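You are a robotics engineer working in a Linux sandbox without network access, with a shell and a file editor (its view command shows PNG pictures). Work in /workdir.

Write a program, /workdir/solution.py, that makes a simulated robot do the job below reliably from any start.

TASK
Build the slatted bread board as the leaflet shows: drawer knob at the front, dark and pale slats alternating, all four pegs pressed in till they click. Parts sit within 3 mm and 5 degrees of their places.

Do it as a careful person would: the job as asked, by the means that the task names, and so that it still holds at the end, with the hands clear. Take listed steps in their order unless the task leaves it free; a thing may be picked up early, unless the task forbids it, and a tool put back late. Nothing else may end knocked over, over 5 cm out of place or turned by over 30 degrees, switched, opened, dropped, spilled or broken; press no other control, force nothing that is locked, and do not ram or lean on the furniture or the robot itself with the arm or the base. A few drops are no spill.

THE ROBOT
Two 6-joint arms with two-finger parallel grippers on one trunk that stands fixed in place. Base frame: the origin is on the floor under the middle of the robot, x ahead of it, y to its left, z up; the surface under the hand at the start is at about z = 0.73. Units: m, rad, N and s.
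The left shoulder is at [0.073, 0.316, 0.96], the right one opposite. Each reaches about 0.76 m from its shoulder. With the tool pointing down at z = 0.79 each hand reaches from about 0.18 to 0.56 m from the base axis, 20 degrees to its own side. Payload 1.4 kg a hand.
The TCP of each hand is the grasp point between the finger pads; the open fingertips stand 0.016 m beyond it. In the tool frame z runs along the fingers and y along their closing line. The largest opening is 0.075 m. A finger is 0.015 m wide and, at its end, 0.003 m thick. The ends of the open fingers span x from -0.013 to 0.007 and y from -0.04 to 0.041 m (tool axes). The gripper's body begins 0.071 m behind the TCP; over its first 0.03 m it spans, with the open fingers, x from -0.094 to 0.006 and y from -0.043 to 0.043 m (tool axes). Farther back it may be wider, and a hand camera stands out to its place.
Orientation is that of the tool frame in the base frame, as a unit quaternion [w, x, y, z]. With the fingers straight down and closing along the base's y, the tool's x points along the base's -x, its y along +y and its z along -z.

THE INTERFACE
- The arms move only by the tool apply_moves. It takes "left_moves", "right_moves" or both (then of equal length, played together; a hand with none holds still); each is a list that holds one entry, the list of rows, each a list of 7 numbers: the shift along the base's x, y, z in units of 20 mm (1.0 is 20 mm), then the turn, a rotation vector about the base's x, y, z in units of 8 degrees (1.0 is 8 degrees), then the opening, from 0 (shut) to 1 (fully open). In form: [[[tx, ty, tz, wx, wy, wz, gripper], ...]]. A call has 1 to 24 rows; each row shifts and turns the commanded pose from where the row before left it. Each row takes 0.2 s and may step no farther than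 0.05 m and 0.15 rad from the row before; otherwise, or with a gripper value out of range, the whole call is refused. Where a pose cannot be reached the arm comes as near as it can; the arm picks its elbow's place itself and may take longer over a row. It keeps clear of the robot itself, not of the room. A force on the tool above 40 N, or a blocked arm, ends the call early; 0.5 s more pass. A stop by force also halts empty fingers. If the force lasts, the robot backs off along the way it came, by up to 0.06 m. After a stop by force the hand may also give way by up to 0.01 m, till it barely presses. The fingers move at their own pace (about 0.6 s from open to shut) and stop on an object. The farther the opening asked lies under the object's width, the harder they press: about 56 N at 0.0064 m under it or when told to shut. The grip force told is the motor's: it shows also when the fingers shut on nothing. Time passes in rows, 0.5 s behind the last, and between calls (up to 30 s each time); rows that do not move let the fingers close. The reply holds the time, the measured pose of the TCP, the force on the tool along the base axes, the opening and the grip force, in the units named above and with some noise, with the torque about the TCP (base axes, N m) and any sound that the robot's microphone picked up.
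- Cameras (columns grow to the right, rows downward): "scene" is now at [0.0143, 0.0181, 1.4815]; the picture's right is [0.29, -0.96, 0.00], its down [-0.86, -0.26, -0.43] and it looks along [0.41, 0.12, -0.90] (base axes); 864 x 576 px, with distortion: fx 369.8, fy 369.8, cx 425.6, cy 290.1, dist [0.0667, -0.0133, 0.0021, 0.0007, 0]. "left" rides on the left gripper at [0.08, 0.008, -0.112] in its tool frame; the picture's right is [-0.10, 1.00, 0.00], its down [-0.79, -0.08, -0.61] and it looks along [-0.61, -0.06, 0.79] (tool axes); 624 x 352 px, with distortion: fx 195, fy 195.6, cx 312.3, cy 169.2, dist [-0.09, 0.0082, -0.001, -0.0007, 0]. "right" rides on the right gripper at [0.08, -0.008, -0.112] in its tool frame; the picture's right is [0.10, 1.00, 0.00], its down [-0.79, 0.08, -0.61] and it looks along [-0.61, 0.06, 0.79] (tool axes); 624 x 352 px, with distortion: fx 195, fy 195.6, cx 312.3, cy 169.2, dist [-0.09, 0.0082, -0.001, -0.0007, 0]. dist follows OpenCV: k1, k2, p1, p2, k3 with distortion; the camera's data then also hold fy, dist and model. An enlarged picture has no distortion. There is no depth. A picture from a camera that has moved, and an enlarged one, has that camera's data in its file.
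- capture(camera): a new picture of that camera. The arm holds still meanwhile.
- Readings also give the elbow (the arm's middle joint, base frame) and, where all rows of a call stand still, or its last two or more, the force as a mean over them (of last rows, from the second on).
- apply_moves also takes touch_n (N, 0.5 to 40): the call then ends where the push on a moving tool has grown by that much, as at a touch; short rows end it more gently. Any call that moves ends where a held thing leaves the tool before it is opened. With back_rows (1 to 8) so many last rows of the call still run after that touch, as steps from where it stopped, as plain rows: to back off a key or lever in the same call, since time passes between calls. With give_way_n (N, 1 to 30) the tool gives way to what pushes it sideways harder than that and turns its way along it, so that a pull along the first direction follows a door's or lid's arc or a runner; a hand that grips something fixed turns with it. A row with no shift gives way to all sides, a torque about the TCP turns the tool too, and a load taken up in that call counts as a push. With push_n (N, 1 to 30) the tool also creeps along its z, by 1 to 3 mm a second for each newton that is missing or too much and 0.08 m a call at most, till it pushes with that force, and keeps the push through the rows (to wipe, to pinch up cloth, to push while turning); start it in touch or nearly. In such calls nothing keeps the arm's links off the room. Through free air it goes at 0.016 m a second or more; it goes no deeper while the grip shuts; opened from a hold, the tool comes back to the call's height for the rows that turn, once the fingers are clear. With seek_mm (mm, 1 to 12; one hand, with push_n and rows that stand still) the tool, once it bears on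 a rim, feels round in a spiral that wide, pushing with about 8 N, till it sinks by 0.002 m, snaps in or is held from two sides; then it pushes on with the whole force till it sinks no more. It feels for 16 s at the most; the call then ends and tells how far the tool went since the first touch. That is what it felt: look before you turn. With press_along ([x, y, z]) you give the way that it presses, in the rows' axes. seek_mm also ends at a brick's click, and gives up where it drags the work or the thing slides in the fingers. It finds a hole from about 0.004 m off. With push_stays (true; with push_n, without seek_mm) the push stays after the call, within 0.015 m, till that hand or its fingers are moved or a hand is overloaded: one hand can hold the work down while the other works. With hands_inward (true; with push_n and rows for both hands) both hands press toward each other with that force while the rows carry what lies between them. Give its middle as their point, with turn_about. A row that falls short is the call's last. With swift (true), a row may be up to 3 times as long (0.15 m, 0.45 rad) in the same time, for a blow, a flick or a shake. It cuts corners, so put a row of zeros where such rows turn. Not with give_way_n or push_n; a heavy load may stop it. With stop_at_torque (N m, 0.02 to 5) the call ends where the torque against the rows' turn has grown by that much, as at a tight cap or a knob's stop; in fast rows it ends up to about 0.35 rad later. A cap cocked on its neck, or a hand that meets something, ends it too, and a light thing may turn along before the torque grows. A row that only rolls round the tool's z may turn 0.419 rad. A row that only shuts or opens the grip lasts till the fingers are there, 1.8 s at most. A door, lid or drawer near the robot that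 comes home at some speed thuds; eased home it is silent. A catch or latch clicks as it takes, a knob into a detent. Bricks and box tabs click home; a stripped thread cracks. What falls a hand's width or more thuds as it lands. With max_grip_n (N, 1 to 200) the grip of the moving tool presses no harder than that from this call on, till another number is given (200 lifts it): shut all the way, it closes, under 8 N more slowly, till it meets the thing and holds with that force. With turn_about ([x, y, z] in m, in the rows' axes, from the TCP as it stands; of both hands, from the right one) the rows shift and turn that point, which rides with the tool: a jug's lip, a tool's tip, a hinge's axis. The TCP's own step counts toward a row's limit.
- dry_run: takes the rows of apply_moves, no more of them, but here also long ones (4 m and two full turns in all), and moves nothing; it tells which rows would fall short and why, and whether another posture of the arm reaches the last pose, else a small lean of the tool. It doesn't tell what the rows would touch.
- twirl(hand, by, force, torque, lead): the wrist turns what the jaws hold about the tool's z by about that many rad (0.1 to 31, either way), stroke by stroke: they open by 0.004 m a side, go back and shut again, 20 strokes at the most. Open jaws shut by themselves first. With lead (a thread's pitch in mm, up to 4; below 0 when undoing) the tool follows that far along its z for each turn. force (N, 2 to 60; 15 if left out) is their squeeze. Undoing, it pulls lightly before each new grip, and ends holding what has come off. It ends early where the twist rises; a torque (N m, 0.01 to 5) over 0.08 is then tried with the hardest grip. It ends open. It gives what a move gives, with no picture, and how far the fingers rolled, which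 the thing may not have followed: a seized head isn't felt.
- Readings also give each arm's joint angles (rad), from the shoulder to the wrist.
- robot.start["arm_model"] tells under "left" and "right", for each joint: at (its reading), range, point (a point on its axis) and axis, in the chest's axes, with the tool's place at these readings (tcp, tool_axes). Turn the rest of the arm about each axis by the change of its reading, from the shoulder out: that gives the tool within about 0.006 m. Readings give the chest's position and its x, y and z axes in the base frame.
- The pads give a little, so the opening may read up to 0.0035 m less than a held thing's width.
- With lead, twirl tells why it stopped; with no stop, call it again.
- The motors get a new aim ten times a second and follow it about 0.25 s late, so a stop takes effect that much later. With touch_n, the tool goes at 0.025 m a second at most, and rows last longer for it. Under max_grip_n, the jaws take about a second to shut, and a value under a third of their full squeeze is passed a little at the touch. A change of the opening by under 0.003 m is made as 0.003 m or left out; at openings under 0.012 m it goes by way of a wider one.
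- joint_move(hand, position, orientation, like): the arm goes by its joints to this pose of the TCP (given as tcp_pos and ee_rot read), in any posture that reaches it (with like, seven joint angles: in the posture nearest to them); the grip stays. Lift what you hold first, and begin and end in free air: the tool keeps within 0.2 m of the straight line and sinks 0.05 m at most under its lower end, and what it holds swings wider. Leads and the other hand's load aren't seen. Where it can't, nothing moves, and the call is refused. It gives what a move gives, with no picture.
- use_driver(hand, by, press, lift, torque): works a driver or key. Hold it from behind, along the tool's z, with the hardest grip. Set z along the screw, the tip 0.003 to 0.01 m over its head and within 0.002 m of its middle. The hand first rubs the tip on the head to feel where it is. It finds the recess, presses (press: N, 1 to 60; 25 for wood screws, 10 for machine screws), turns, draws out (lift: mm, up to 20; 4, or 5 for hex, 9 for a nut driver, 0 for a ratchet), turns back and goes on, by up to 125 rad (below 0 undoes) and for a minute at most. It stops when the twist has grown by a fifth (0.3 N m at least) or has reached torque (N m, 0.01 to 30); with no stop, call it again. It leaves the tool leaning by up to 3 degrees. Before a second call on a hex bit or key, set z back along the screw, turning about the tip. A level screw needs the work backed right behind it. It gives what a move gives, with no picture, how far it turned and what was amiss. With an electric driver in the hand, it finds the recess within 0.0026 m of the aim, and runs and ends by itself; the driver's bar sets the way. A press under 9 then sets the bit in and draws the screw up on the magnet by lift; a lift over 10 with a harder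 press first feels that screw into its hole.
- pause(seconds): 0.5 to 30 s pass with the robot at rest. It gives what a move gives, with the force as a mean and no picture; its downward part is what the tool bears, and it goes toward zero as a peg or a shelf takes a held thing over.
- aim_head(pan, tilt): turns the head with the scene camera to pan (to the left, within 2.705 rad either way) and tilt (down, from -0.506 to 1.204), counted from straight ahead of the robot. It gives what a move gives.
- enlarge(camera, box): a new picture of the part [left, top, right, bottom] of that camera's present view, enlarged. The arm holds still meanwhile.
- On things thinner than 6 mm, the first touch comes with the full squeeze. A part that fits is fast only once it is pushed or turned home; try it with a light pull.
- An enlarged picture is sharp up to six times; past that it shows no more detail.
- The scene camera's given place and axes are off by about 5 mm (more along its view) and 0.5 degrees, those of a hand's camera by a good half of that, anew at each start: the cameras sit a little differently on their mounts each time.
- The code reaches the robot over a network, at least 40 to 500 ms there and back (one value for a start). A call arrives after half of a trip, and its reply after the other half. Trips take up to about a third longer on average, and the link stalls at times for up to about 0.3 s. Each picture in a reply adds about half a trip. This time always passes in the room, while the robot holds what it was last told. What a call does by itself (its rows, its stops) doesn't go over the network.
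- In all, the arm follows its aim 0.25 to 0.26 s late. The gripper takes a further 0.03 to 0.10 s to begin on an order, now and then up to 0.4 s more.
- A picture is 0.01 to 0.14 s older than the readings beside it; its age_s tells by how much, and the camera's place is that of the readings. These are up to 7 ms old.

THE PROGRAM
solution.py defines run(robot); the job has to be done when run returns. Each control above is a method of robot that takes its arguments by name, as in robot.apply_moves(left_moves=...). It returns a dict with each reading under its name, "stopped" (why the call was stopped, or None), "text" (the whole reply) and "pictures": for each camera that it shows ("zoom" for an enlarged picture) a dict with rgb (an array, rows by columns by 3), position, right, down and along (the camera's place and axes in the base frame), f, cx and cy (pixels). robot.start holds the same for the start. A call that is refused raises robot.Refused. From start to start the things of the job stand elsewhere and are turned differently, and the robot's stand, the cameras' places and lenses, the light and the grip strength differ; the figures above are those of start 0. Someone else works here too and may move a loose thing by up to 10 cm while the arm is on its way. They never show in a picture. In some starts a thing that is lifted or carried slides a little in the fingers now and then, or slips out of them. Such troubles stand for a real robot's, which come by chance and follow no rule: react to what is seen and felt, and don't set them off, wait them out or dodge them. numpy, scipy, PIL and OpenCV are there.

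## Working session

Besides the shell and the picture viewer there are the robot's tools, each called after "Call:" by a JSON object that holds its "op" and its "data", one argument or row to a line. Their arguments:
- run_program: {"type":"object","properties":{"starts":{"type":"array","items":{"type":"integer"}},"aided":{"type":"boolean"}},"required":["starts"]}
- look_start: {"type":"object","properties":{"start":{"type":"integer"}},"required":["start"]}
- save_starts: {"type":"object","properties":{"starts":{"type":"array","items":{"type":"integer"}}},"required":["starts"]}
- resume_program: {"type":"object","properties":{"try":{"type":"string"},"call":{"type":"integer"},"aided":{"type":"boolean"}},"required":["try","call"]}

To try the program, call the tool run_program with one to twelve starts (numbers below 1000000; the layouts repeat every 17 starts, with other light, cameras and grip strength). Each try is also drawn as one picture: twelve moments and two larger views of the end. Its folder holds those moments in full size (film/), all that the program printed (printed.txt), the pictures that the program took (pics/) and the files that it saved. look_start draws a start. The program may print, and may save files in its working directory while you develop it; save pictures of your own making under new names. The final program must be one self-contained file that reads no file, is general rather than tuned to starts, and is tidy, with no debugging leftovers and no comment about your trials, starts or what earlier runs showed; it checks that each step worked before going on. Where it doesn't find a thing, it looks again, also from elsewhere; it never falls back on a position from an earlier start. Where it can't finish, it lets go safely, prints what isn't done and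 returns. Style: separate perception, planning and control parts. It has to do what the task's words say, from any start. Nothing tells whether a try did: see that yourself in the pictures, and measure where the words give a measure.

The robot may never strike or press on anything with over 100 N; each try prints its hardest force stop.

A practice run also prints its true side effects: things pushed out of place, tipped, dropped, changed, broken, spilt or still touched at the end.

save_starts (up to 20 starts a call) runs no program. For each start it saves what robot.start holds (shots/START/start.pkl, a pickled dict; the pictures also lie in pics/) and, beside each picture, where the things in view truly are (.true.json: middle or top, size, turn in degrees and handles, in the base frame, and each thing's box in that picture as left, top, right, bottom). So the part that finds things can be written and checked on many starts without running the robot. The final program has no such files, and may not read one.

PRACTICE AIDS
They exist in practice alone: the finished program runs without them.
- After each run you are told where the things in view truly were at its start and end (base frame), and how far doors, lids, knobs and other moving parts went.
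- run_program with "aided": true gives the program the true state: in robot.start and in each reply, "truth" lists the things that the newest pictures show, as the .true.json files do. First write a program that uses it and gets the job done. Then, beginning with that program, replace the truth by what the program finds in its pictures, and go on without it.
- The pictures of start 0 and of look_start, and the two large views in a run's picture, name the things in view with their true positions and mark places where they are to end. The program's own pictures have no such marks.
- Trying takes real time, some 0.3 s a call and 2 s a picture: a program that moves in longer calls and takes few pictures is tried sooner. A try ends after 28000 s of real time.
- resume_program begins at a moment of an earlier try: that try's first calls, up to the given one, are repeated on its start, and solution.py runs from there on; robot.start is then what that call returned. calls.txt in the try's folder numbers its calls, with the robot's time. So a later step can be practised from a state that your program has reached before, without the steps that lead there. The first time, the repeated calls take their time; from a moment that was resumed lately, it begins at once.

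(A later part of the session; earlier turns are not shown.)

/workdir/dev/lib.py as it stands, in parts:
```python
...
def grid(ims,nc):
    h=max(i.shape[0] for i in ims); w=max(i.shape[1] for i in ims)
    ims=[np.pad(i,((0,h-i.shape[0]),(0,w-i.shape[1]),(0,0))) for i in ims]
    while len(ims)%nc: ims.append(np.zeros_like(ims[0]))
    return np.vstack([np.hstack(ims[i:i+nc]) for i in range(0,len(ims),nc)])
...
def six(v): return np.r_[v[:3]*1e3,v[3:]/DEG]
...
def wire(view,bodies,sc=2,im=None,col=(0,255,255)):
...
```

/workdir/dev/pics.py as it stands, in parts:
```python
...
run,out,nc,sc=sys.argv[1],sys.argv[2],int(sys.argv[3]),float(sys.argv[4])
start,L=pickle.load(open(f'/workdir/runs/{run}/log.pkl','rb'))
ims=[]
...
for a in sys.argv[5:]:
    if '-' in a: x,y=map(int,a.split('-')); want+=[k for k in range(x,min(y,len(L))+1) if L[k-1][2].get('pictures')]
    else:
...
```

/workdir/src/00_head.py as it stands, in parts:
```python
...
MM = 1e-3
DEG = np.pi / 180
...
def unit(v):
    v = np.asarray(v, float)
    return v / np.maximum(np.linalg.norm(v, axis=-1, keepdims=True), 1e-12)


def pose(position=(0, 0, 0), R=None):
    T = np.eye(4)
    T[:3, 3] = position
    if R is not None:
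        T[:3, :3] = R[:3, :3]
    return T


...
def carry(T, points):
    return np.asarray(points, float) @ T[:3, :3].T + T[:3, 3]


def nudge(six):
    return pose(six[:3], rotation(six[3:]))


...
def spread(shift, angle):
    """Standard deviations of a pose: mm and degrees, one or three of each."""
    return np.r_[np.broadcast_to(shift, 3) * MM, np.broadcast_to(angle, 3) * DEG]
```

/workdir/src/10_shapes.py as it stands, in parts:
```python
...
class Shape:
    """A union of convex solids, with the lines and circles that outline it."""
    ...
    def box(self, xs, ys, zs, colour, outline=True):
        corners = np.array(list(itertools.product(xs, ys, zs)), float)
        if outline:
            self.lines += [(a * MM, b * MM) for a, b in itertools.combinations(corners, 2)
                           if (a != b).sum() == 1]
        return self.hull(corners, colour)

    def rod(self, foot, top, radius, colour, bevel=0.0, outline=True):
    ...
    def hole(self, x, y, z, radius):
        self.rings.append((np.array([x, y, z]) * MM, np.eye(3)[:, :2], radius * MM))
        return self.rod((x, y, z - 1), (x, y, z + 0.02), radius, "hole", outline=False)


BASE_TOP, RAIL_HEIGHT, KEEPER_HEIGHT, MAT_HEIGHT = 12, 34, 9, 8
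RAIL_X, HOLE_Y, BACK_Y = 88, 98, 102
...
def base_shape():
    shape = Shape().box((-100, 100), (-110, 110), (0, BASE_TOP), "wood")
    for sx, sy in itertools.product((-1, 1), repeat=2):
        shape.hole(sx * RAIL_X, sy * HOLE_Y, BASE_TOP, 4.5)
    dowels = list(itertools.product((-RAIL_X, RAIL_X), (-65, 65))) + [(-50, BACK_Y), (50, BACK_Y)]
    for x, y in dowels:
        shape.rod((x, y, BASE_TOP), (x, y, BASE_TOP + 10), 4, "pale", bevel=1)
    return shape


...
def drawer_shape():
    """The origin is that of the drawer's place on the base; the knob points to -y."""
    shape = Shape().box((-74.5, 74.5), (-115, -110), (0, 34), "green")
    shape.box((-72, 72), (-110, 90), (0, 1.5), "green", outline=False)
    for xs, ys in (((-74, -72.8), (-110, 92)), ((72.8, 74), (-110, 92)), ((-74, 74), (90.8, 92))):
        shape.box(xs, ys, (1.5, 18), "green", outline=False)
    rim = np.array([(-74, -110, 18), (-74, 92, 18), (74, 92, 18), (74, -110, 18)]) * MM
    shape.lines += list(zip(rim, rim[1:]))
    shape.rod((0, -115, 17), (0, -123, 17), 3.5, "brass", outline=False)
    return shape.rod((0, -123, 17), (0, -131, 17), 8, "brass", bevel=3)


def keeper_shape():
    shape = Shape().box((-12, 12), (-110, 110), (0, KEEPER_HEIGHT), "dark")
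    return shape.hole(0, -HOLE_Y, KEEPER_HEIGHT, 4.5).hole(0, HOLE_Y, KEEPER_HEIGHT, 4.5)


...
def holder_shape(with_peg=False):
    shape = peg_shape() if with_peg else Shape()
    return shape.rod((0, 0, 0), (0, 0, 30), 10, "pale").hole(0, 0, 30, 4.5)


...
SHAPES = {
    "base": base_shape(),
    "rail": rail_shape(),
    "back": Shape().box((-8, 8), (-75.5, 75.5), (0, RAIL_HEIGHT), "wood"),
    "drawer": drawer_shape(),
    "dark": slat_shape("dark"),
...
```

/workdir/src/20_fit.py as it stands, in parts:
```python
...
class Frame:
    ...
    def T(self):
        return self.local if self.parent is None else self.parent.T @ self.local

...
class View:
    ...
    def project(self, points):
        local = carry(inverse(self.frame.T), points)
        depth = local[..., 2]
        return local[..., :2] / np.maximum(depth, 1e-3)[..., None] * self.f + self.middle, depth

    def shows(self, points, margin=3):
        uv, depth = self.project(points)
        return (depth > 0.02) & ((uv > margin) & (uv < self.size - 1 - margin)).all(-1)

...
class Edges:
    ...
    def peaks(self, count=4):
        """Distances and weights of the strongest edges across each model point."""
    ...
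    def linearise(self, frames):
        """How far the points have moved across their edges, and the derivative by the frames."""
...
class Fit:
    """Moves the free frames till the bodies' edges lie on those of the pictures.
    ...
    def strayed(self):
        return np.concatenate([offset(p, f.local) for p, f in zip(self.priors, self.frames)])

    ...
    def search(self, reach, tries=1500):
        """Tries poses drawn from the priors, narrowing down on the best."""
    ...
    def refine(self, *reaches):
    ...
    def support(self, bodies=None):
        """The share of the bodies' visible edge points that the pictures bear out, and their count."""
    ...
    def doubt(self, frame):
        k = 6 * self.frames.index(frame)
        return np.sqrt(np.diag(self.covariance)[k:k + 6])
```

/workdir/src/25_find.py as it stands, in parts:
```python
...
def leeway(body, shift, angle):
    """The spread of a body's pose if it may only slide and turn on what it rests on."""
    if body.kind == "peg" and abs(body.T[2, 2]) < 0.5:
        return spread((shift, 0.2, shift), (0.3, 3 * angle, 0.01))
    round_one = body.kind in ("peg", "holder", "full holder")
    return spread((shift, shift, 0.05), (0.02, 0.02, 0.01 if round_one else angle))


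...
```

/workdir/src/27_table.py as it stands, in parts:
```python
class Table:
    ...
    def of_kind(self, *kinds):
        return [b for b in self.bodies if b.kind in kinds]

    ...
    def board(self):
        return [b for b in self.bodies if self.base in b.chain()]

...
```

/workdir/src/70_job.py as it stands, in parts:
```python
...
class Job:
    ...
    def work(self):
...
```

View /workdir/tmp/a.png

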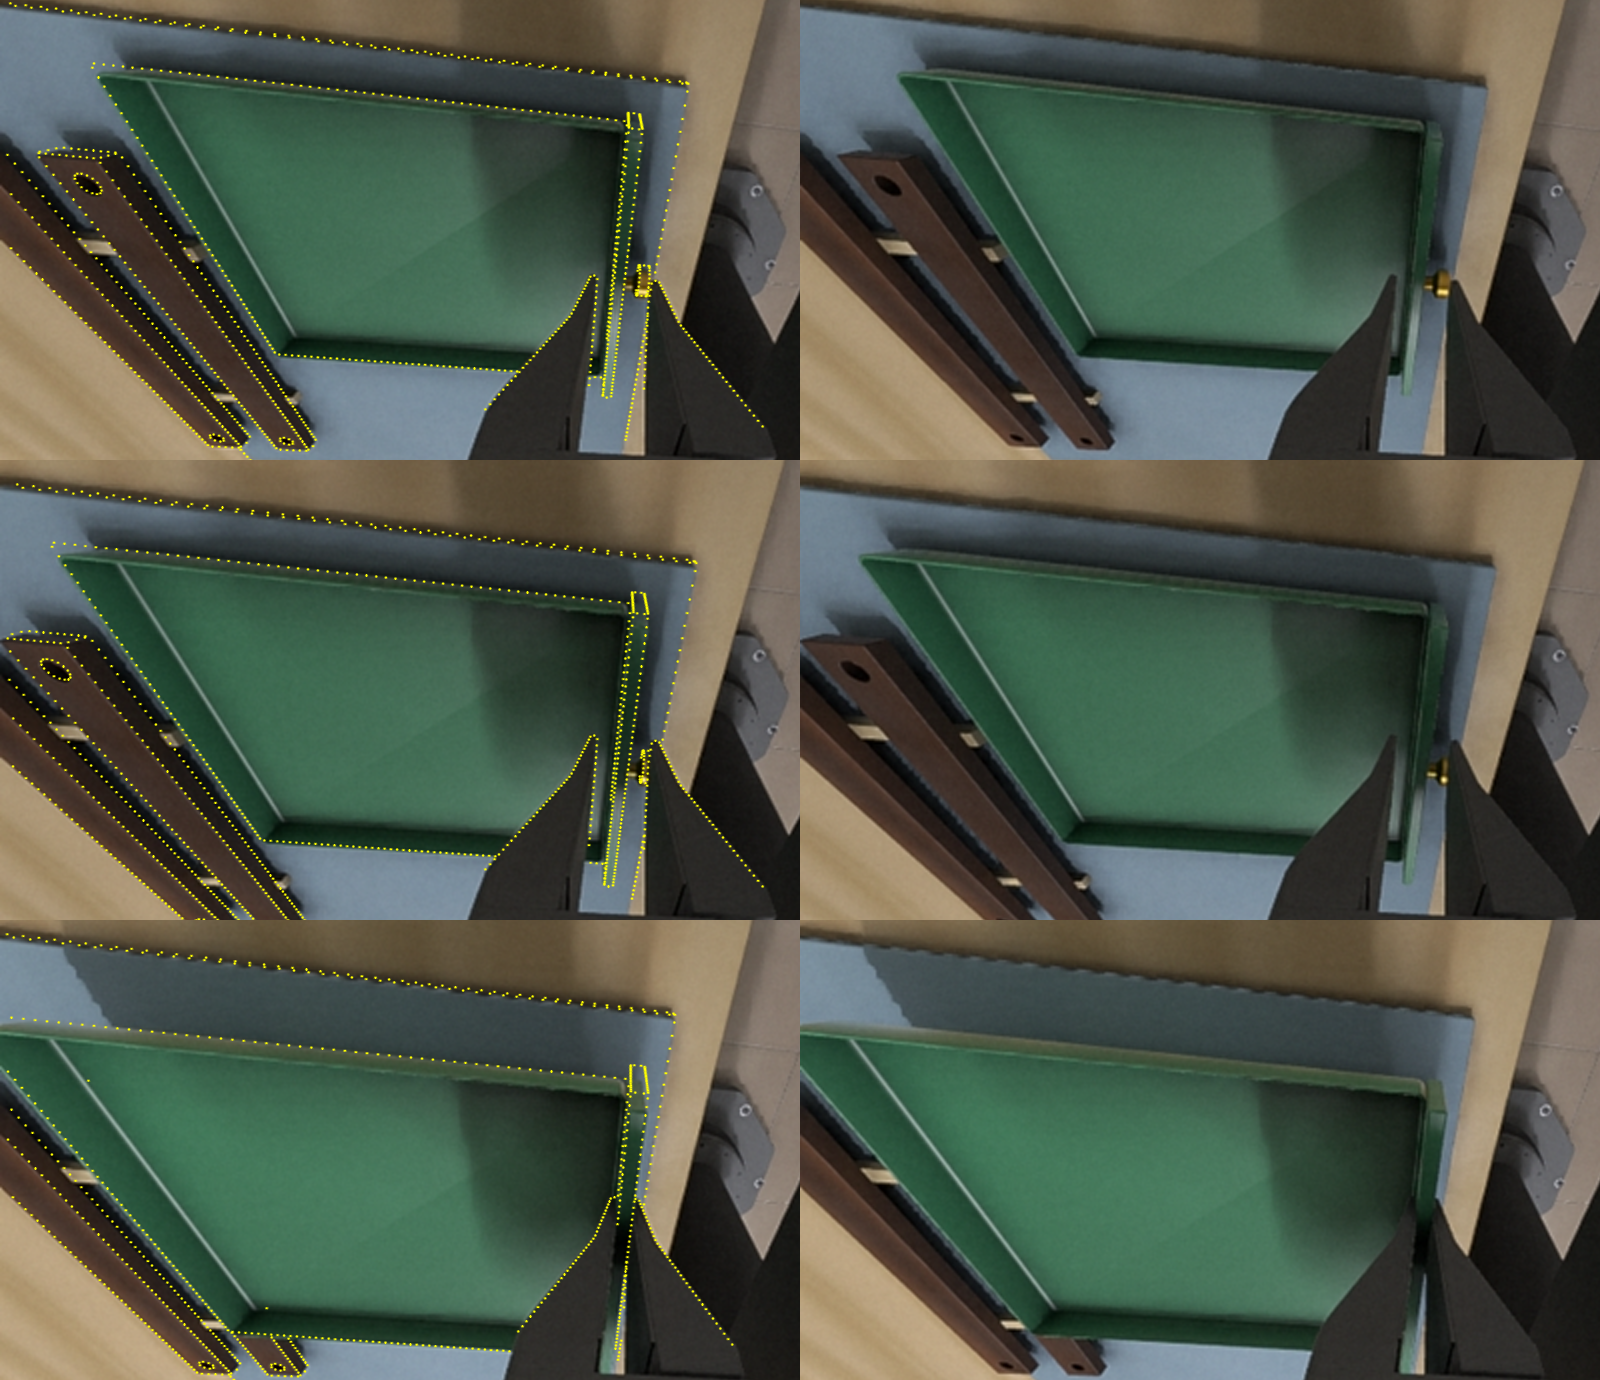

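```bash
cd /workdir && cat > dev/replay.py <<'E'
# Replays a logged run through the present code (as long as the calls agree in kind).
from lib import *
import copy
class Stop(BaseException): pass
def _nocopy(self,memo): return self
Shape.__deepcopy__=_nocopy
class Replay:
    Refused=KeyError
    def __init__(s,run,upto,at):
        s.start,s.L=pickle.load(open(f'/workdir/runs/{run}/log.pkl','rb')); s.k=0; s.upto=upto; s.at=at; s.shots={}
    def __getattr__(s,name):
        if name.startswith('__'): raise AttributeError(name)
        def call(**kw):
            if s.k in s.at and s.job.last:
                h,v=s.job.last
                s.shots[s.k]=copy.deepcopy((v,s.job.table,h.bodies,h.frame,h.load))
            if s.k>=min(s.upto,len(s.L)): raise Stop()
            n,_,r=s.L[s.k]; s.k+=1
            if n!=name: print('diverged at',s.k,n,name); raise Stop()
            return r
        return call
def replay(run,at,hook=None):
    r=Replay(run,max(at),at); job=Job(r); r.job=job; job.last=None
    for h in job.hands:
        def wrap(h=h,f=h.picture):
            def g(*a,**k):
                v=f(*a,**k); job.last=(h,v); return v
            return g
        h.picture=wrap()
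    if hook: hook(job)
    try: job.work()
    except (Stop,Setback): pass
    return r.shots
E
cat > dev/t17.py <<'E'
from replay import *
S=[]
for run,at in (('008_start2',(153,155,159,161,164)),('008_start12',(124,126,130,132,135)),('008_start7',(133,135,139,141,144))):
    sh=replay(run,at); S+=[(run,k,sh[k]) for k in sh]
pickle.dump(S,open('/workdir/tmp/drawer.pkl','wb')); print([(a,b) for a,b,_ in S])
E
cd dev && time python3 t17.py
cat > t18.py <<'E'
from lib import *
S=pickle.load(open('/workdir/tmp/drawer.pkl','rb'))
def shape(hw=74,h=18,yb=92,t=1.2):
    s=Shape().box((-74.5,74.5),(-115,-110),(0,34),"green")
    s.box((-hw,hw),(-110,yb),(0,1.5),"green",outline=False)
    for xs,ys in (((-hw,t-hw),(-110,yb)),((hw-t,hw),(-110,yb)),((-hw,hw),(yb-t,yb))): s.box(xs,ys,(1.5,h),"green",outline=False)
    s.lines+=Shape().box((-hw,hw),(-110,yb),(0,h),"green").lines
    s.rod((0,-115,17),(0,-123,17),3.5,"brass",outline=False)
    return s.rod((0,-123,17),(0,-131,17),8,"brass",bevel=3)
def score(sh,show=False):
    tot=[];ims=[]
    for run,k,(v,tb,hb,hf,load) in S:
        d=tb.of_kind('drawer')[0]; d.shape=sh; L=d.local.copy()
        f=Fit([v],tb.bodies+hb,{d:spread(3,1) if load else leeway(d,3,1)},[d]).search(10*MM,500).refine(4*MM,3*MM,1.9*MM)
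        e=f.edges[0]; dist,w=e.peaks(); miss=np.abs(dist-e.linearise([])[0][:,None]); 
        q=(np.exp(-0.5*(miss/0.5)**2)*(w>0.3)).max(1).mean(); tot.append(q)
        if show: print(run,k,round(q,2),six(f.strayed())); ims.append(wire(v,tb.bodies+hb,2)[100:560,:800])
        d.local=L
    return np.mean(tot),ims
if __name__=='__main__':
  for hw in (72.5,73.5,74,74.5): print('hw',hw,score(shape(hw=hw))[0])
  for h in (16,17,19,20,21): print('h',h,score(shape(h=h))[0])
  for yb in (90,91,93): print('yb',yb,score(shape(yb=yb))[0])
E
time python3 t18.py
```

```text
[('008_start2', 153), ('008_start2', 155), ('008_start2', 159), ('008_start2', 161), ('008_start2', 164), ('008_start12', 124), ('008_start12', 126), ('008_start12', 130), ('008_start12', 132), ('008_start12', 135), ('008_start7', 133), ('008_start7', 135), ('008_start7', 139), ('008_start7', 141), ('008_start7', 144)]
hw 72.5 0.42130837274649274
hw 73.5 0.44534320827333035
hw 74 0.48140576074582103
hw 74.5 0.5033710534961284
h 16 0.46947330080799904
h 17 0.4765117884330768
h 19 0.4607020191736618
h 20 0.43199972708743406
h 21 0.41579092934723044
yb 90 0.49805284065420186
yb 91 0.49688815398288516
yb 93 0.4521354170676315
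real	0m56.117s
user	0m55.790s
sys	0m0.576s

real	0m6.583s
user	0m6.511s
sys	0m0.068s
```

```bash
cd /workdir/dev && cat > t19.py <<'E'
from t18 import *
R=[]
for hw in (74,74.5,75):
  for h in (16,17,18,19):
    for yb in (89,90,91,92): R.append((round(score(shape(hw,h,yb))[0],3),hw,h,yb))
R.sort(reverse=True); print(R[:8])
q,ims=score(shape(*R[0][1:]),True)
cv2.imwrite('/workdir/tmp/a.png',grid([ims[i] for i in (1,2,4,9)],2))
E
python3 t19.py
```

```text
[(np.float64(0.53), 75, 16, 89), (np.float64(0.522), 75, 18, 91), (np.float64(0.52), 75, 17, 89), (np.float64(0.52), 74.5, 18, 91), (np.float64(0.52), 74.5, 16, 89), (np.float64(0.518), 75, 17, 92), (np.float64(0.517), 74, 16, 89), (np.float64(0.516), 74.5, 18, 90)]
008_start2 153 0.61 [-1.24  5.45 -0.    0.   -0.    0.04]
008_start2 155 0.45 [-1.54  5.62 -0.    0.   -0.    0.08]
008_start2 159 0.43 [-0.61  1.43  1.32  1.14 -0.73 -0.42]
008_start2 161 0.56 [-0.52  1.43  1.44  1.06 -0.84 -0.42]
008_start2 164 0.56 [-0.62  1.45  1.3   1.11 -0.77 -0.43]
008_start12 124 0.59 [-1.16  5.54 -0.    0.   -0.    0.01]
008_start12 126 0.45 [-1.43  5.55  0.    0.   -0.   -0.04]
008_start12 130 0.46 [-0.55  1.14  1.6   1.07 -0.8  -0.33]
008_start12 132 0.57 [-0.49  1.16  1.54  1.14 -0.9  -0.39]
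008_start12 135 0.59 [-0.52  1.19  1.47  1.12 -0.81 -0.4 ]
008_start7 133 0.52 [-1.43  5.48 -0.    0.   -0.    0.02]
008_start7 135 0.41 [-1.56  5.55  0.    0.   -0.    0.14]
008_start7 139 0.43 [-0.35  1.79  1.29  0.91 -0.99 -0.53]
008_start7 141 0.67 [-0.53  1.48  1.58  0.91 -0.74 -0.37]
008_start7 144 0.65 [-0.9   1.55  1.4   0.96 -0.36 -0.45]
```

View /workdir/tmp/a.png

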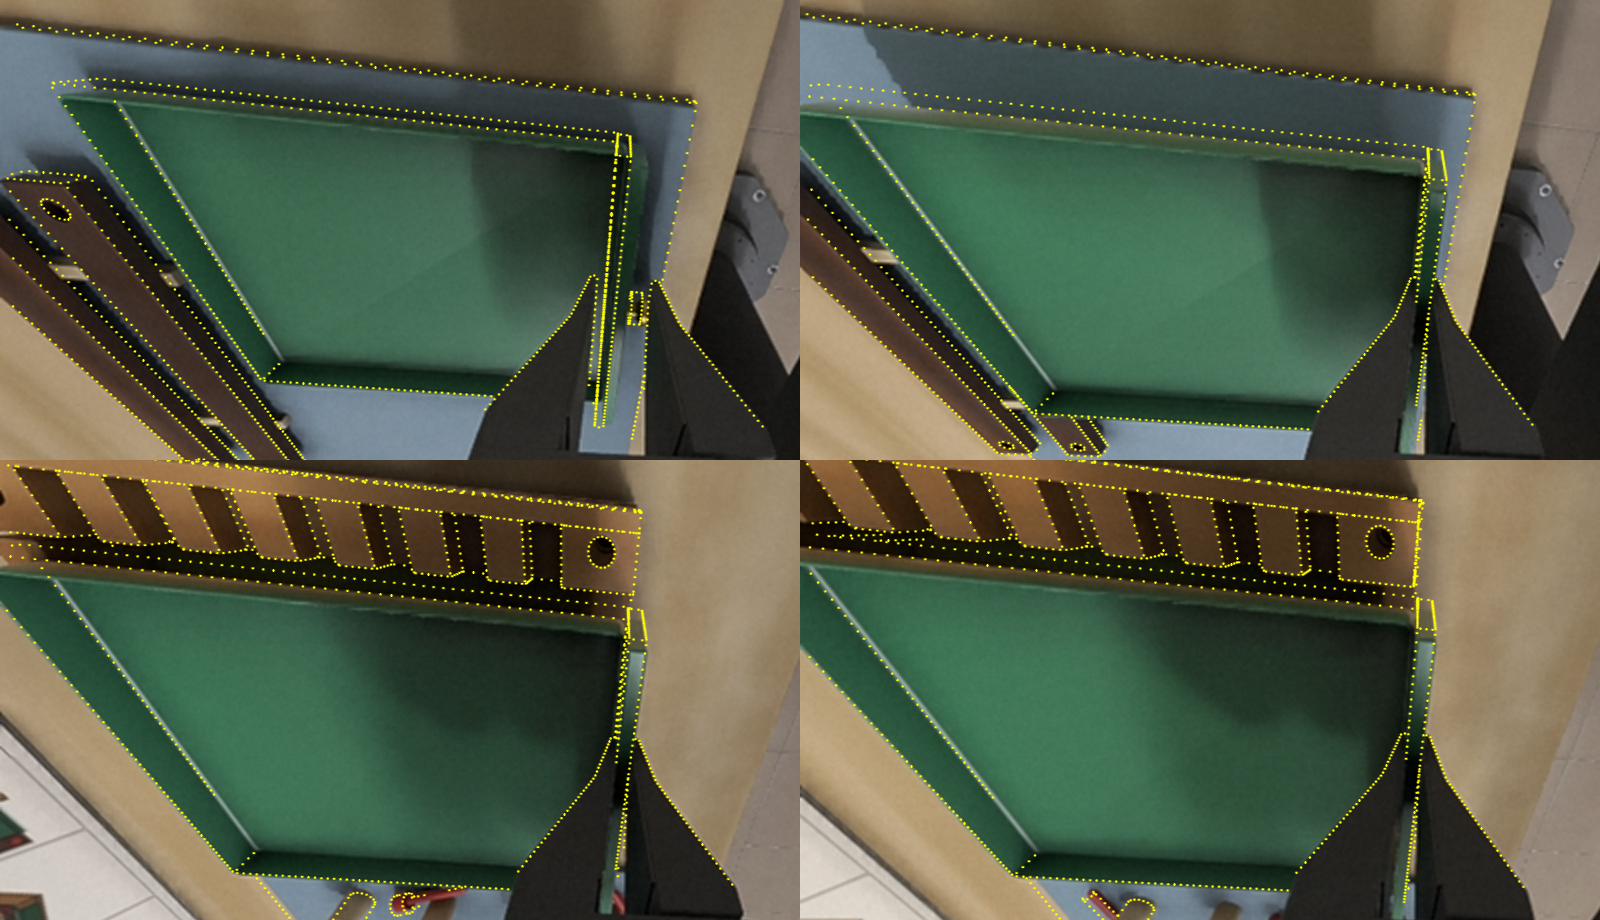

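```bash
cd /workdir/dev && cat > t19.py <<'E'
from t18 import *
def crop(v,x,y,r=20,sc=8):
    im=cv2.resize(cv2.getRectSubPix(v.rgb[:,:,::-1].copy(),(2*r+1,2*r+1),(x,y)),None,fx=sc,fy=sc,interpolation=cv2.INTER_CUBIC)
    im=np.clip(im.astype(float)*1.6,0,255).astype(np.uint8)
    for k in range(-r,r+1,10):
        p=int((k+r+0.5)*sc); cv2.line(im,(p,0),(p,8),(0,255,255)); cv2.line(im,(0,p),(8,p),(0,255,255))
        cv2.putText(im,str(x+k),(p-12,22),0,0.35,(0,255,255)); cv2.putText(im,str(y+k),(10,p+4),0,0.35,(0,255,255))
    return im
v=S[0][2][0]; v2=S[1][2][0]
ims=[crop(v,*p) for p in ((60,90),(140,220),(310,110),(300,240))]+[crop(v2,*p) for p in ((40,100),(140,240),(320,130),(300,250))]
cv2.imwrite('/workdir/tmp/a.png',grid(ims,4))
E
python3 t19.py
```

```text
(no output)
```

View /workdir/tmp/a.png

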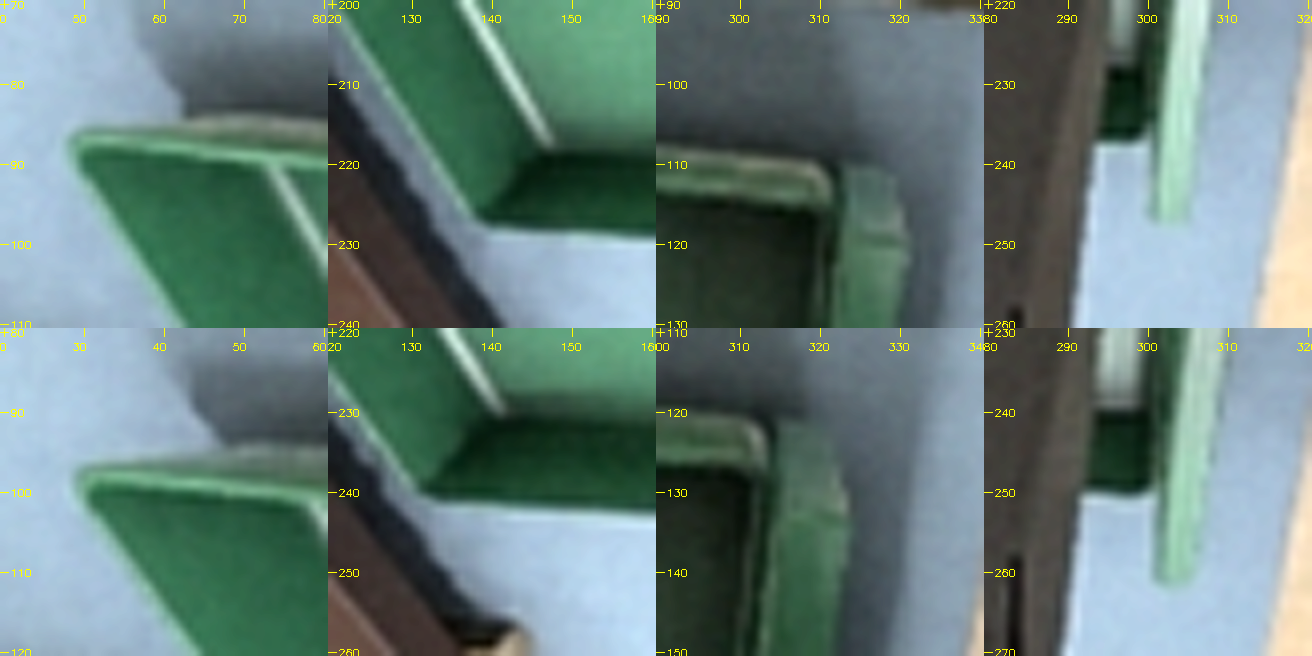

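```bash
cd /workdir/dev && cat > t19.py <<'E'
from t18 import *
from scipy.optimize import least_squares
obs=[dict(nb=(46.5,85.3),fb=(138,228),pti=(312.7,119),pto=(320.8,119.3),pbi=(312.5,109.8),pbo=(319,110.3),fti=(300.4,247.3),fto=(305.3,247.4),frim=(297,237.3),nbot=(300,108.2),nrim=(300,111.8),nbot2=(75,84.2)),
 dict(nb=(27.5,96.3),fb=(131,241),pti=(314.7,132.5),pto=(323.8,132.8),pbi=(314.7,120.7),pbo=(321.5,121),fti=(300.8,261.3),fto=(305.8,261.5),frim=(297,250.3),nbot=(305,120.3),nrim=(305,124.5),nbot2=(57,94.2))]
V=[S[0][2],S[1][2]]
for v,tb,hb,hf,_ in V:
    d=tb.of_kind('drawer')[0]
    f=Fit([v],tb.bodies+hb,{hf:spread(3,0.7)},[b for b in tb.bodies if b is not d]).refine(4*MM,3*MM,1.9*MM); print(six(f.strayed()),f.support(),six(f.doubt(hf)))
D=V[0][1].of_kind('drawer')[0].T; C=[x[3].local.copy() for x in V]
def res(p):
    hw,h,yb,hb=p[:4]; T=D@nudge(np.r_[p[4:6]*MM,0,0,0,p[6]*DEG]); out=[]
    for i,((v,tb,_,hf,_),o) in enumerate(zip(V,obs)):
        e=p[7+6*i:13+6*i]; hf.local=C[i]@nudge(e*spread(1,1)); out+=list(e/np.array([1,1,1,.25,.25,.25])*0.4)
        P=lambda *x:v.project(carry(T,np.array(x)*MM))[0]
        for k,X in dict(nb=(hw,yb,h),fb=(-hw,yb,h),pti=(74.5,-110,34),pto=(74.5,-115,34),pbi=(74.5,-110,0),pbo=(74.5,-115,0),fti=(-74.5,-110,34),fto=(-74.5,-115,34)).items(): out+=list(P(*X)-o[k])
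        for k,(x,z) in dict(frim=(-hw,h),nbot=(hb,0),nbot2=(hb,0),nrim=(hw,h)).items():
            a,b=P(x,-100,z),P(x,80,z); n=unit(b-a)@np.array([[0,1],[-1,0]]); out.append(n@(np.array(o[k])-a))
    return np.array(out)
r=least_squares(res,np.r_[74,18,92,74,np.zeros(15)]); print(r.x); print(r.fun); print(np.sqrt(np.diag(np.linalg.inv(r.jac.T@r.jac)))[:7]*0.4)
E
python3 t19.py
```

```text
[ 0.04 -0.04  0.01 -0.04 -0.06  0.04] (np.float64(0.7758007117437722), 281) [0.34 0.55 0.96 0.23 0.11 0.09]
[ 0.54 -0.15  0.14 -0.03 -0.12 -0.02] (np.float64(0.7720588235294118), 272) [0.31 0.51 0.9  0.22 0.1  0.09]
[74.67 17.33 95.29 74.31 -3.94 -0.28 -0.04  0.06 -0.06 -3.38 -0.32 -0.29  0.02 -0.07  0.02 -3.56 -0.41 -0.23 -0.01]
[ 0.02 -0.03 -1.35 -0.51 -0.46  0.03 -0.24 -0.09  0.39 -0.76  0.8  -0.64 -0.77 -0.25  0.51 -0.09 -0.49  0.    0.51  0.49 -0.41  0.64  0.5   0.35  0.24  0.31 -0.03  0.01
 -1.42 -0.66 -0.36 -0.02 -0.17 -0.08  0.43 -0.6   1.06 -0.3  -1.    0.11  0.12 -0.04 -0.83  0.27  0.79  0.62 -0.04  0.67  0.4  -0.42 -0.16  0.21]
[0.17 0.44 0.67 0.22 0.81 0.73 0.19]
```

```bash
cd /workdir/dev && cat > t20.py <<'E'
from t18 import *
def crop(v,x,y,r=20,sc=8):
    im=cv2.resize(cv2.getRectSubPix(v.rgb[:,:,::-1].copy(),(2*r+1,2*r+1),(x,y)),None,fx=sc,fy=sc,interpolation=cv2.INTER_CUBIC)
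    im=np.clip(im.astype(float)*1.6,0,255).astype(np.uint8)
    for k in range(-r,r+1,10):
        p=int((k+r+0.5)*sc); cv2.line(im,(p,0),(p,8),(0,255,255)); cv2.line(im,(0,p),(8,p),(0,255,255))
        cv2.putText(im,str(x+k),(p-12,22),0,0.35,(0,255,255)); cv2.putText(im,str(y+k),(10,p+4),0,0.35,(0,255,255))
    return im
v=S[0][2][0]
ims=[crop(v,310,190),crop(S[2][2][0],310,140),crop(S[4][2][0],310,140)]
st,L=pickle.load(open('/workdir/runs/008_start2/log.pkl','rb'))
t=[r['pictures']['zoom']['rgb'] for n,k,r in L if n=='enlarge' and k['camera']=='scene']
print([x.shape for x in t])
cv2.imwrite('/workdir/tmp/a.png',grid([grid(ims,3),t[1][:,:,::-1]],1))
E
python3 t20.py
```

```text
[(576, 864, 3), (576, 864, 3), (576, 864, 3), (576, 864, 3), (576, 864, 3)]
```

View /workdir/tmp/a.png

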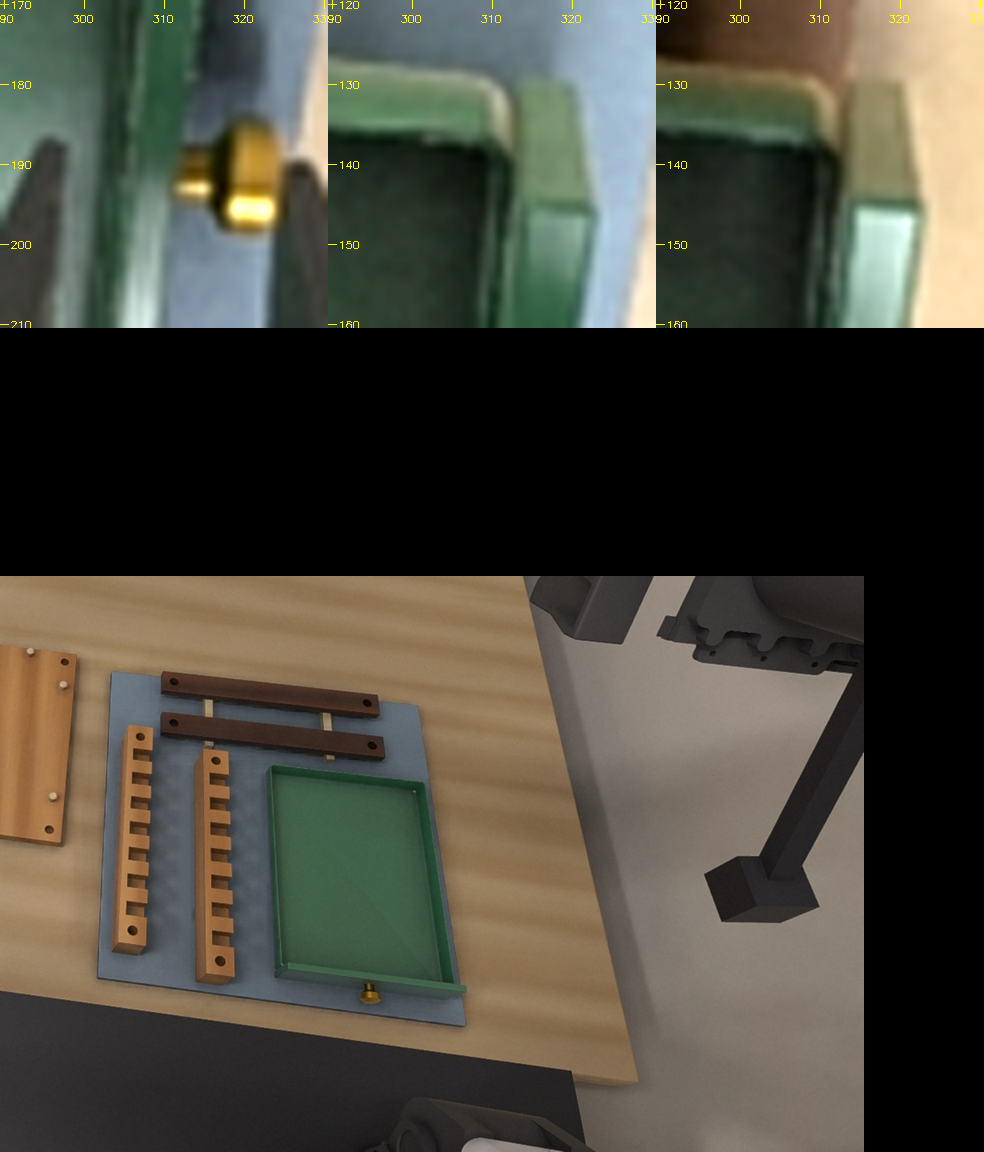

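```bash
cd /workdir/dev && python3 - <<'E'
s=open('t19.py').read()
s=s.replace("hw,h,yb,hb=p[:4];","hw,h,yb,hb=p[:4]; tp,yk=p[19:21];")
s=s.replace("-115","-110-tp")
s=s.replace("    return np.array(out)","        if i==0: out.append(P(0,yk,17)[0]-324.3); out.append(P(0,yk,17)[1]-191.8)\n    out.append((yb-yk-223)*1.5)\n    return np.array(out)")
s=s.replace("np.zeros(15)]","np.zeros(15),5,-131]")
open('t19.py','w').write(s)
E
python3 t19.py
```

```text
[ 0.04 -0.04  0.01 -0.04 -0.06  0.04] (np.float64(0.7758007117437722), 281) [0.34 0.55 0.96 0.23 0.11 0.09]
[ 0.54 -0.15  0.14 -0.03 -0.12 -0.02] (np.float64(0.7720588235294118), 272) [0.31 0.51 0.9  0.22 0.1  0.09]
[  74.5    17.5    93.41   74.12   -3.71    0.23   -0.11    0.06   -0.1    -2.94   -0.44   -0.37    0.02   -0.08    0.06   -3.35   -0.56   -0.29   -0.02    6.08 -129.83]
[ 0.03 -0.04 -1.18 -0.7  -0.58  0.04 -0.18 -0.13  0.63 -0.53  0.21 -0.74  0.08 -0.2  -0.06 -0.27  0.15 -0.04 -0.02  0.57 -0.06  0.78  0.59  0.46  0.14  0.49 -0.57 -0.37
 -0.03  0.03 -1.34 -0.9  -0.46 -0.03 -0.12 -0.11  0.62 -0.38  0.35 -0.43 -0.17  0.14 -0.57 -0.23 -0.24  0.22  0.17  0.61  0.25  0.7   0.42 -0.3  -0.27  0.41  0.37]
[0.16 0.43 0.44 0.2  0.8  0.73 0.18]
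```

```bash
cd /workdir/dev && cat > t21.py <<'E'
from replay import *
S=[]
for run in ('008_start2','008_start12','008_start7'):
    st,L=pickle.load(open(f'/workdir/runs/{run}/log.pkl','rb'))
    at=[k+1 for k,(n,kw,r) in enumerate(L) if n=='enlarge' and kw['camera']!='scene' and kw['box'][0]==60 and k<120]
    sh=replay(run,at); S+=[(run,k,sh[k]) for k in sh]
pickle.dump(S,open('/workdir/tmp/views.pkl','wb')); print(len(S))
E
python3 t21.py; cat > t22.py <<'E'
from lib import *
S=pickle.load(open('/workdir/tmp/views.pkl','rb'))
def base(lo,top,dt=22):
    shape = Shape().box((-100, 100), (-110, 110), (lo, top), "wood")
    for sx, sy in itertools.product((-1, 1), repeat=2): shape.hole(sx * RAIL_X, sy * HOLE_Y, top, 4.5)
    for x, y in list(itertools.product((-RAIL_X, RAIL_X), (-65, 65))) + [(-50, BACK_Y), (50, BACK_Y)]:
        shape.rod((x, y, top), (x, y, dt), 4, "pale", bevel=1)
    return shape
def score(sh,top,show=False):
    tot=[];ims=[]
    for run,k,(v,tb,hb,hf,load) in S:
        b=tb.base; b.shape=sh; L=hf.local.copy()
        if v.shows(b.probes).mean()<0.6 or len(tb.board())>1: continue
        f=Fit([v],tb.bodies+hb,{hf:spread(3,1)},[b]).refine(4*MM,3*MM,1.9*MM)
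        e=f.edges[0]; dist,w=e.peaks(); miss=np.abs(dist-e.linearise([])[0][:,None]); 
        q=(np.exp(-0.5*(miss/0.5)**2)*(w>0.3)).max(1).mean(); tot.append(q)
        if show: print(run,k,round(q,2),six(f.strayed())); ims.append(wire(v,tb.bodies+hb,2))
        hf.local=L
    return round(np.mean(tot),3),len(tot),ims
for lo,top in ((0,12),(0,14),(1,14),(2,14),(3,14),(0,13)): print(lo,top,score(base(lo,top),top)[:2])
_,_,ims=score(base(0,14),14,True); cv2.imwrite('/workdir/tmp/a.png',grid([ims[0],ims[3]],1))
E
python3 t22.py
```

```text
90
0 12 (np.float64(0.641), 39)
0 14 (np.float64(0.666), 39)
1 14 (np.float64(0.692), 39)
2 14 (np.float64(0.713), 39)
3 14 (np.float64(0.714), 39)
0 13 (np.float64(0.672), 39)
008_start2 11 0.67 [ 0.09  0.16  1.61 -0.32 -0.5   0.06]
008_start2 13 0.67 [-0.27  0.39  1.67 -0.34 -0.52  0.06]
008_start2 15 0.66 [-1.08 -0.49  1.23 -0.02 -0.37  0.02]
008_start2 17 0.5 [ 0.37 -0.34 -1.53  0.23 -0.12  0.09]
008_start2 19 0.46 [ 0.44 -0.75 -1.62  0.16  0.    0.09]
008_start2 23 0.48 [ 0.12 -0.23 -1.09  0.19 -0.17 -0.03]
008_start2 25 0.79 [ 0.03  0.41  0.21 -0.23 -0.32 -0.08]
008_start2 33 0.77 [ 0.34 -0.54  0.14 -0.2  -0.34 -0.07]
008_start2 35 0.79 [ 0.36 -0.49 -0.27 -0.18 -0.31 -0.06]
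008_start2 37 0.83 [-0.17 -0.06 -0.18 -0.25 -0.05 -0.16]
008_start2 39 0.74 [ 0.03 -0.55  0.12 -0.33 -0.16 -0.1 ]
008_start2 41 0.76 [-0.08 -0.21 -0.07 -0.25 -0.25 -0.23]
008_start2 45 0.71 [ 0.17 -0.15  0.24 -0.26 -0.32 -0.12]
008_start2 47 0.74 [ 0.33 -1.39 -0.46  0.   -0.18 -0.1 ]
008_start2 49 0.71 [-0.04 -1.53  0.25  0.3  -0.05  0.08]
008_start12 11 0.62 [ 0.19  1.06  2.03 -0.19 -0.58  0.01]
008_start12 13 0.63 [ 0.43  0.64  1.55 -0.23 -0.62 -0.  ]
008_start12 15 0.69 [-1.03 -0.31  0.34  0.06 -0.22 -0.08]
008_start12 17 0.49 [ 0.32  0.27 -1.56  0.29 -0.04  0.09]
008_start12 19 0.47 [ 0.37 -0.24 -1.98  0.26  0.05  0.07]
008_start12 23 0.5 [ 0.24  0.26 -1.33  0.29 -0.16  0.09]
008_start12 25 0.78 [-0.2   0.32  0.02 -0.16 -0.1  -0.15]
008_start12 34 0.57 [ 0.23 -0.72  0.01  0.04 -0.39  0.02]
008_start12 36 0.55 [ 0.05 -0.89 -0.15  0.07 -0.2  -0.  ]
008_start12 40 0.58 [ 0.43 -1.19 -0.08 -0.08 -0.36 -0.03]
008_start12 42 0.79 [ 0.68  0.51  0.65 -0.44 -0.3   0.18]
008_start12 45 0.77 [ 0.5   0.49  0.32 -0.36 -0.3   0.15]
008_start7 11 0.83 [-0.15 -0.4   0.66 -0.2  -0.3  -0.11]
008_start7 13 0.82 [-0.18 -0.13  0.04 -0.23 -0.28 -0.11]
008_start7 15 0.81 [-0.14  0.73 -0.17 -0.09 -0.09 -0.08]
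008_start7 17 0.52 [ 0.25  0.35 -1.57  0.2  -0.06  0.16]
008_start7 19 0.47 [ 0.6   0.39 -1.81  0.3  -0.05  0.26]
008_start7 23 0.5 [ 0.03  0.38 -1.45  0.12 -0.02  0.03]
008_start7 25 0.57 [-0.78  0.38 -0.58  0.11 -0.07  0.1 ]
008_start7 33 0.69 [ 0.1  -0.89 -0.43 -0.46 -0.18 -0.06]
008_start7 35 0.69 [ 0.01 -0.53 -0.58 -0.39 -0.2  -0.05]
008_start7 39 0.71 [ 0.02 -0.41 -0.35 -0.37 -0.11 -0.08]
008_start7 41 0.82 [-0.06  0.17 -0.39 -0.3  -0.    0.03]
008_start7 43 0.8 [-0.1  -0.42 -0.31 -0.47  0.08  0.03]
```

```bash
cd /workdir && git init -q 2>/dev/null; printf 'runs/\nshots/\ntmp/\nstart0/\npics/\n' > .gitignore; git add -A >/dev/null 2>&1; git -c user.name=a -c user.email=a@b commit -qm "first pipeline" 2>&1 | head -2
python3 - <<'E'
import re
def sub(f,a,b,n=1):
    s=open(f).read(); assert a in s,(f,a); open(f,'w').write(s.replace(a,b) if n==0 else s.replace(a,b,n))
f='src/10_shapes.py'
sub(f,"BASE_TOP, RAIL_HEIGHT, KEEPER_HEIGHT, MAT_HEIGHT = 12, 34, 9, 8","BASE_TOP, DOWEL_HEIGHT, RAIL_HEIGHT, KEEPER_HEIGHT = 14, 8, 34, 9\nMAT_HEIGHT, HOLDER_HEIGHT = 8, 30")
sub(f,'(-110, 110), (0, BASE_TOP), "wood")','(-110, 110), (2, BASE_TOP), "wood")')
sub(f,"BASE_TOP + 10)","BASE_TOP + DOWEL_HEIGHT)")
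s=open(f).read()
a=s.index("    shape = Shape().box((-74.5, 74.5), (-115"); b=s.index("def keeper_shape")
s=s[:a]+'''    shape = Shape().box((-74.5, 74.5), (-115.5, -110), (0, 34), "green")
    shape.box((-74.4, 74.4), (-110, 93), (0, 1.5), "green", outline=False)
    for xs, ys in (((-74.4, -73), (-110, 93)), ((73, 74.4), (-110, 93)), ((-74.4, 74.4), (91.6, 93))):
        shape.box(xs, ys, (1.5, 17.5), "green", outline=False)
    for x, y, z in ((74.4, 93, 17.5), (74.4, 93, 0), (73, 91.6, 1.5)):
        path = np.array([(-x, -106, z), (-x, y, z), (x, y, z), (x, -106, z)]) * MM
        shape.lines += list(zip(path, path[1:]))
    shape.rod((0, -115.5, 17), (0, -122, 17), 3, "brass", outline=False)
    return shape.rod((0, -122, 17), (0, -130, 17), 6.5, "brass", bevel=1.5)


'''+s[b:]
s=s.replace('shape.rod((0, 0, 0), (0, 0, 30), 10, "pale").hole(0, 0, 30, 4.5)','shape.rod((0, 0, 0), (0, 0, HOLDER_HEIGHT), 10, "pale").hole(0, 0, HOLDER_HEIGHT, 4.5)')
open(f,'w').write(s)
E
cat > dev/t23.py <<'E'
from lib import *
S=pickle.load(open('/workdir/tmp/drawer.pkl','rb')); ims=[]
for run,k,(v,tb,hb,hf,load) in S:
    d=tb.of_kind('drawer')[0]; d.shape=SHAPES['drawer']
    if load:
        f=Fit([v],tb.bodies+hb,{d:spread(3,1)},[d]).search(10*MM,800).refine(4*MM,3*MM,1.9*MM)
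        print(run,k,np.round(f.support(),2),six(f.strayed()))
    else:
        d.local=d.local@pose((-0.003,0,0))
        roots=[b for b in tb.bodies if b.parent is None and v.shows(b.probes).any()]
        f=Fit([v],tb.bodies+hb,{hf:spread(3,.7),d:leeway(d,2,.5),**{r:leeway(r,1.2,.3) for r in roots if r is not d}}).refine(5*MM,3*MM,1.9*MM)
        print(run,k,np.round(f.support([d]),2),six(f.strayed()[:6]),six(f.strayed()[6:12]))
    ims.append(wire(v,tb.bodies+hb,2)[100:560,:800])
cv2.imwrite('/workdir/tmp/a.png',grid([ims[i] for i in (1,2,4,9)],2))
E
cd dev; python3 t23.py
```

```text
bash: line 74: git: command not found
008_start2 153 [  0.86 207.  ] [ 0.49 -0.63 -1.65 -0.46 -0.12 -0.02] [ 2.67  0.9   0.    0.   -0.   -0.08]
008_start2 155 [  0.77 219.  ] [ 0.68 -0.89 -1.36 -0.48 -0.22 -0.09] [ 2.64  1.09  0.    0.   -0.   -0.08]
008_start2 159 [  0.55 202.  ] [-0.41  1.75 -1.17  0.54 -0.34 -0.36]
008_start2 161 [  0.69 193.  ] [-0.8   0.85 -0.63  0.46  0.22 -0.08]
008_start2 164 [  0.7 199. ] [-1.02  1.11 -0.9   0.53  0.36 -0.04]
008_start12 124 [  0.85 210.  ] [ 0.48 -1.   -1.55 -0.5  -0.19 -0.04] [ 2.68  1.04  0.    0.   -0.   -0.13]
008_start12 126 [  0.75 231.  ] [ 0.38 -1.23 -1.65 -0.57 -0.15 -0.17] [2.23 1.54 0.   0.   0.   0.01]
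008_start12 130 [  0.54 198.  ] [ 0.07  1.16  0.11  0.17 -0.75 -0.13]
008_start12 132 [  0.72 190.  ] [-0.58  0.61 -0.26  0.36 -0.02  0.01]
008_start12 135 [  0.74 189.  ] [-0.64  0.55 -0.3   0.36  0.06  0.07]
008_start7 133 [  0.8 203. ] [ 0.37 -0.97 -1.71 -0.52 -0.16 -0.06] [ 2.32  1.05  0.    0.    0.   -0.12]
008_start7 135 [  0.74 223.  ] [ 0.59 -0.86 -0.88 -0.38 -0.24 -0.15] [2.61 1.24 0.   0.   0.   0.07]
008_start7 139 [  0.51 187.  ] [-0.75  2.03 -1.41  0.57 -0.12 -0.43]
008_start7 141 [  0.75 187.  ] [-0.84  1.06 -0.36  0.18  0.28 -0.  ]
008_start7 144 [  0.76 186.  ] [-1.24  1.11 -0.51  0.22  0.7  -0.03]
```

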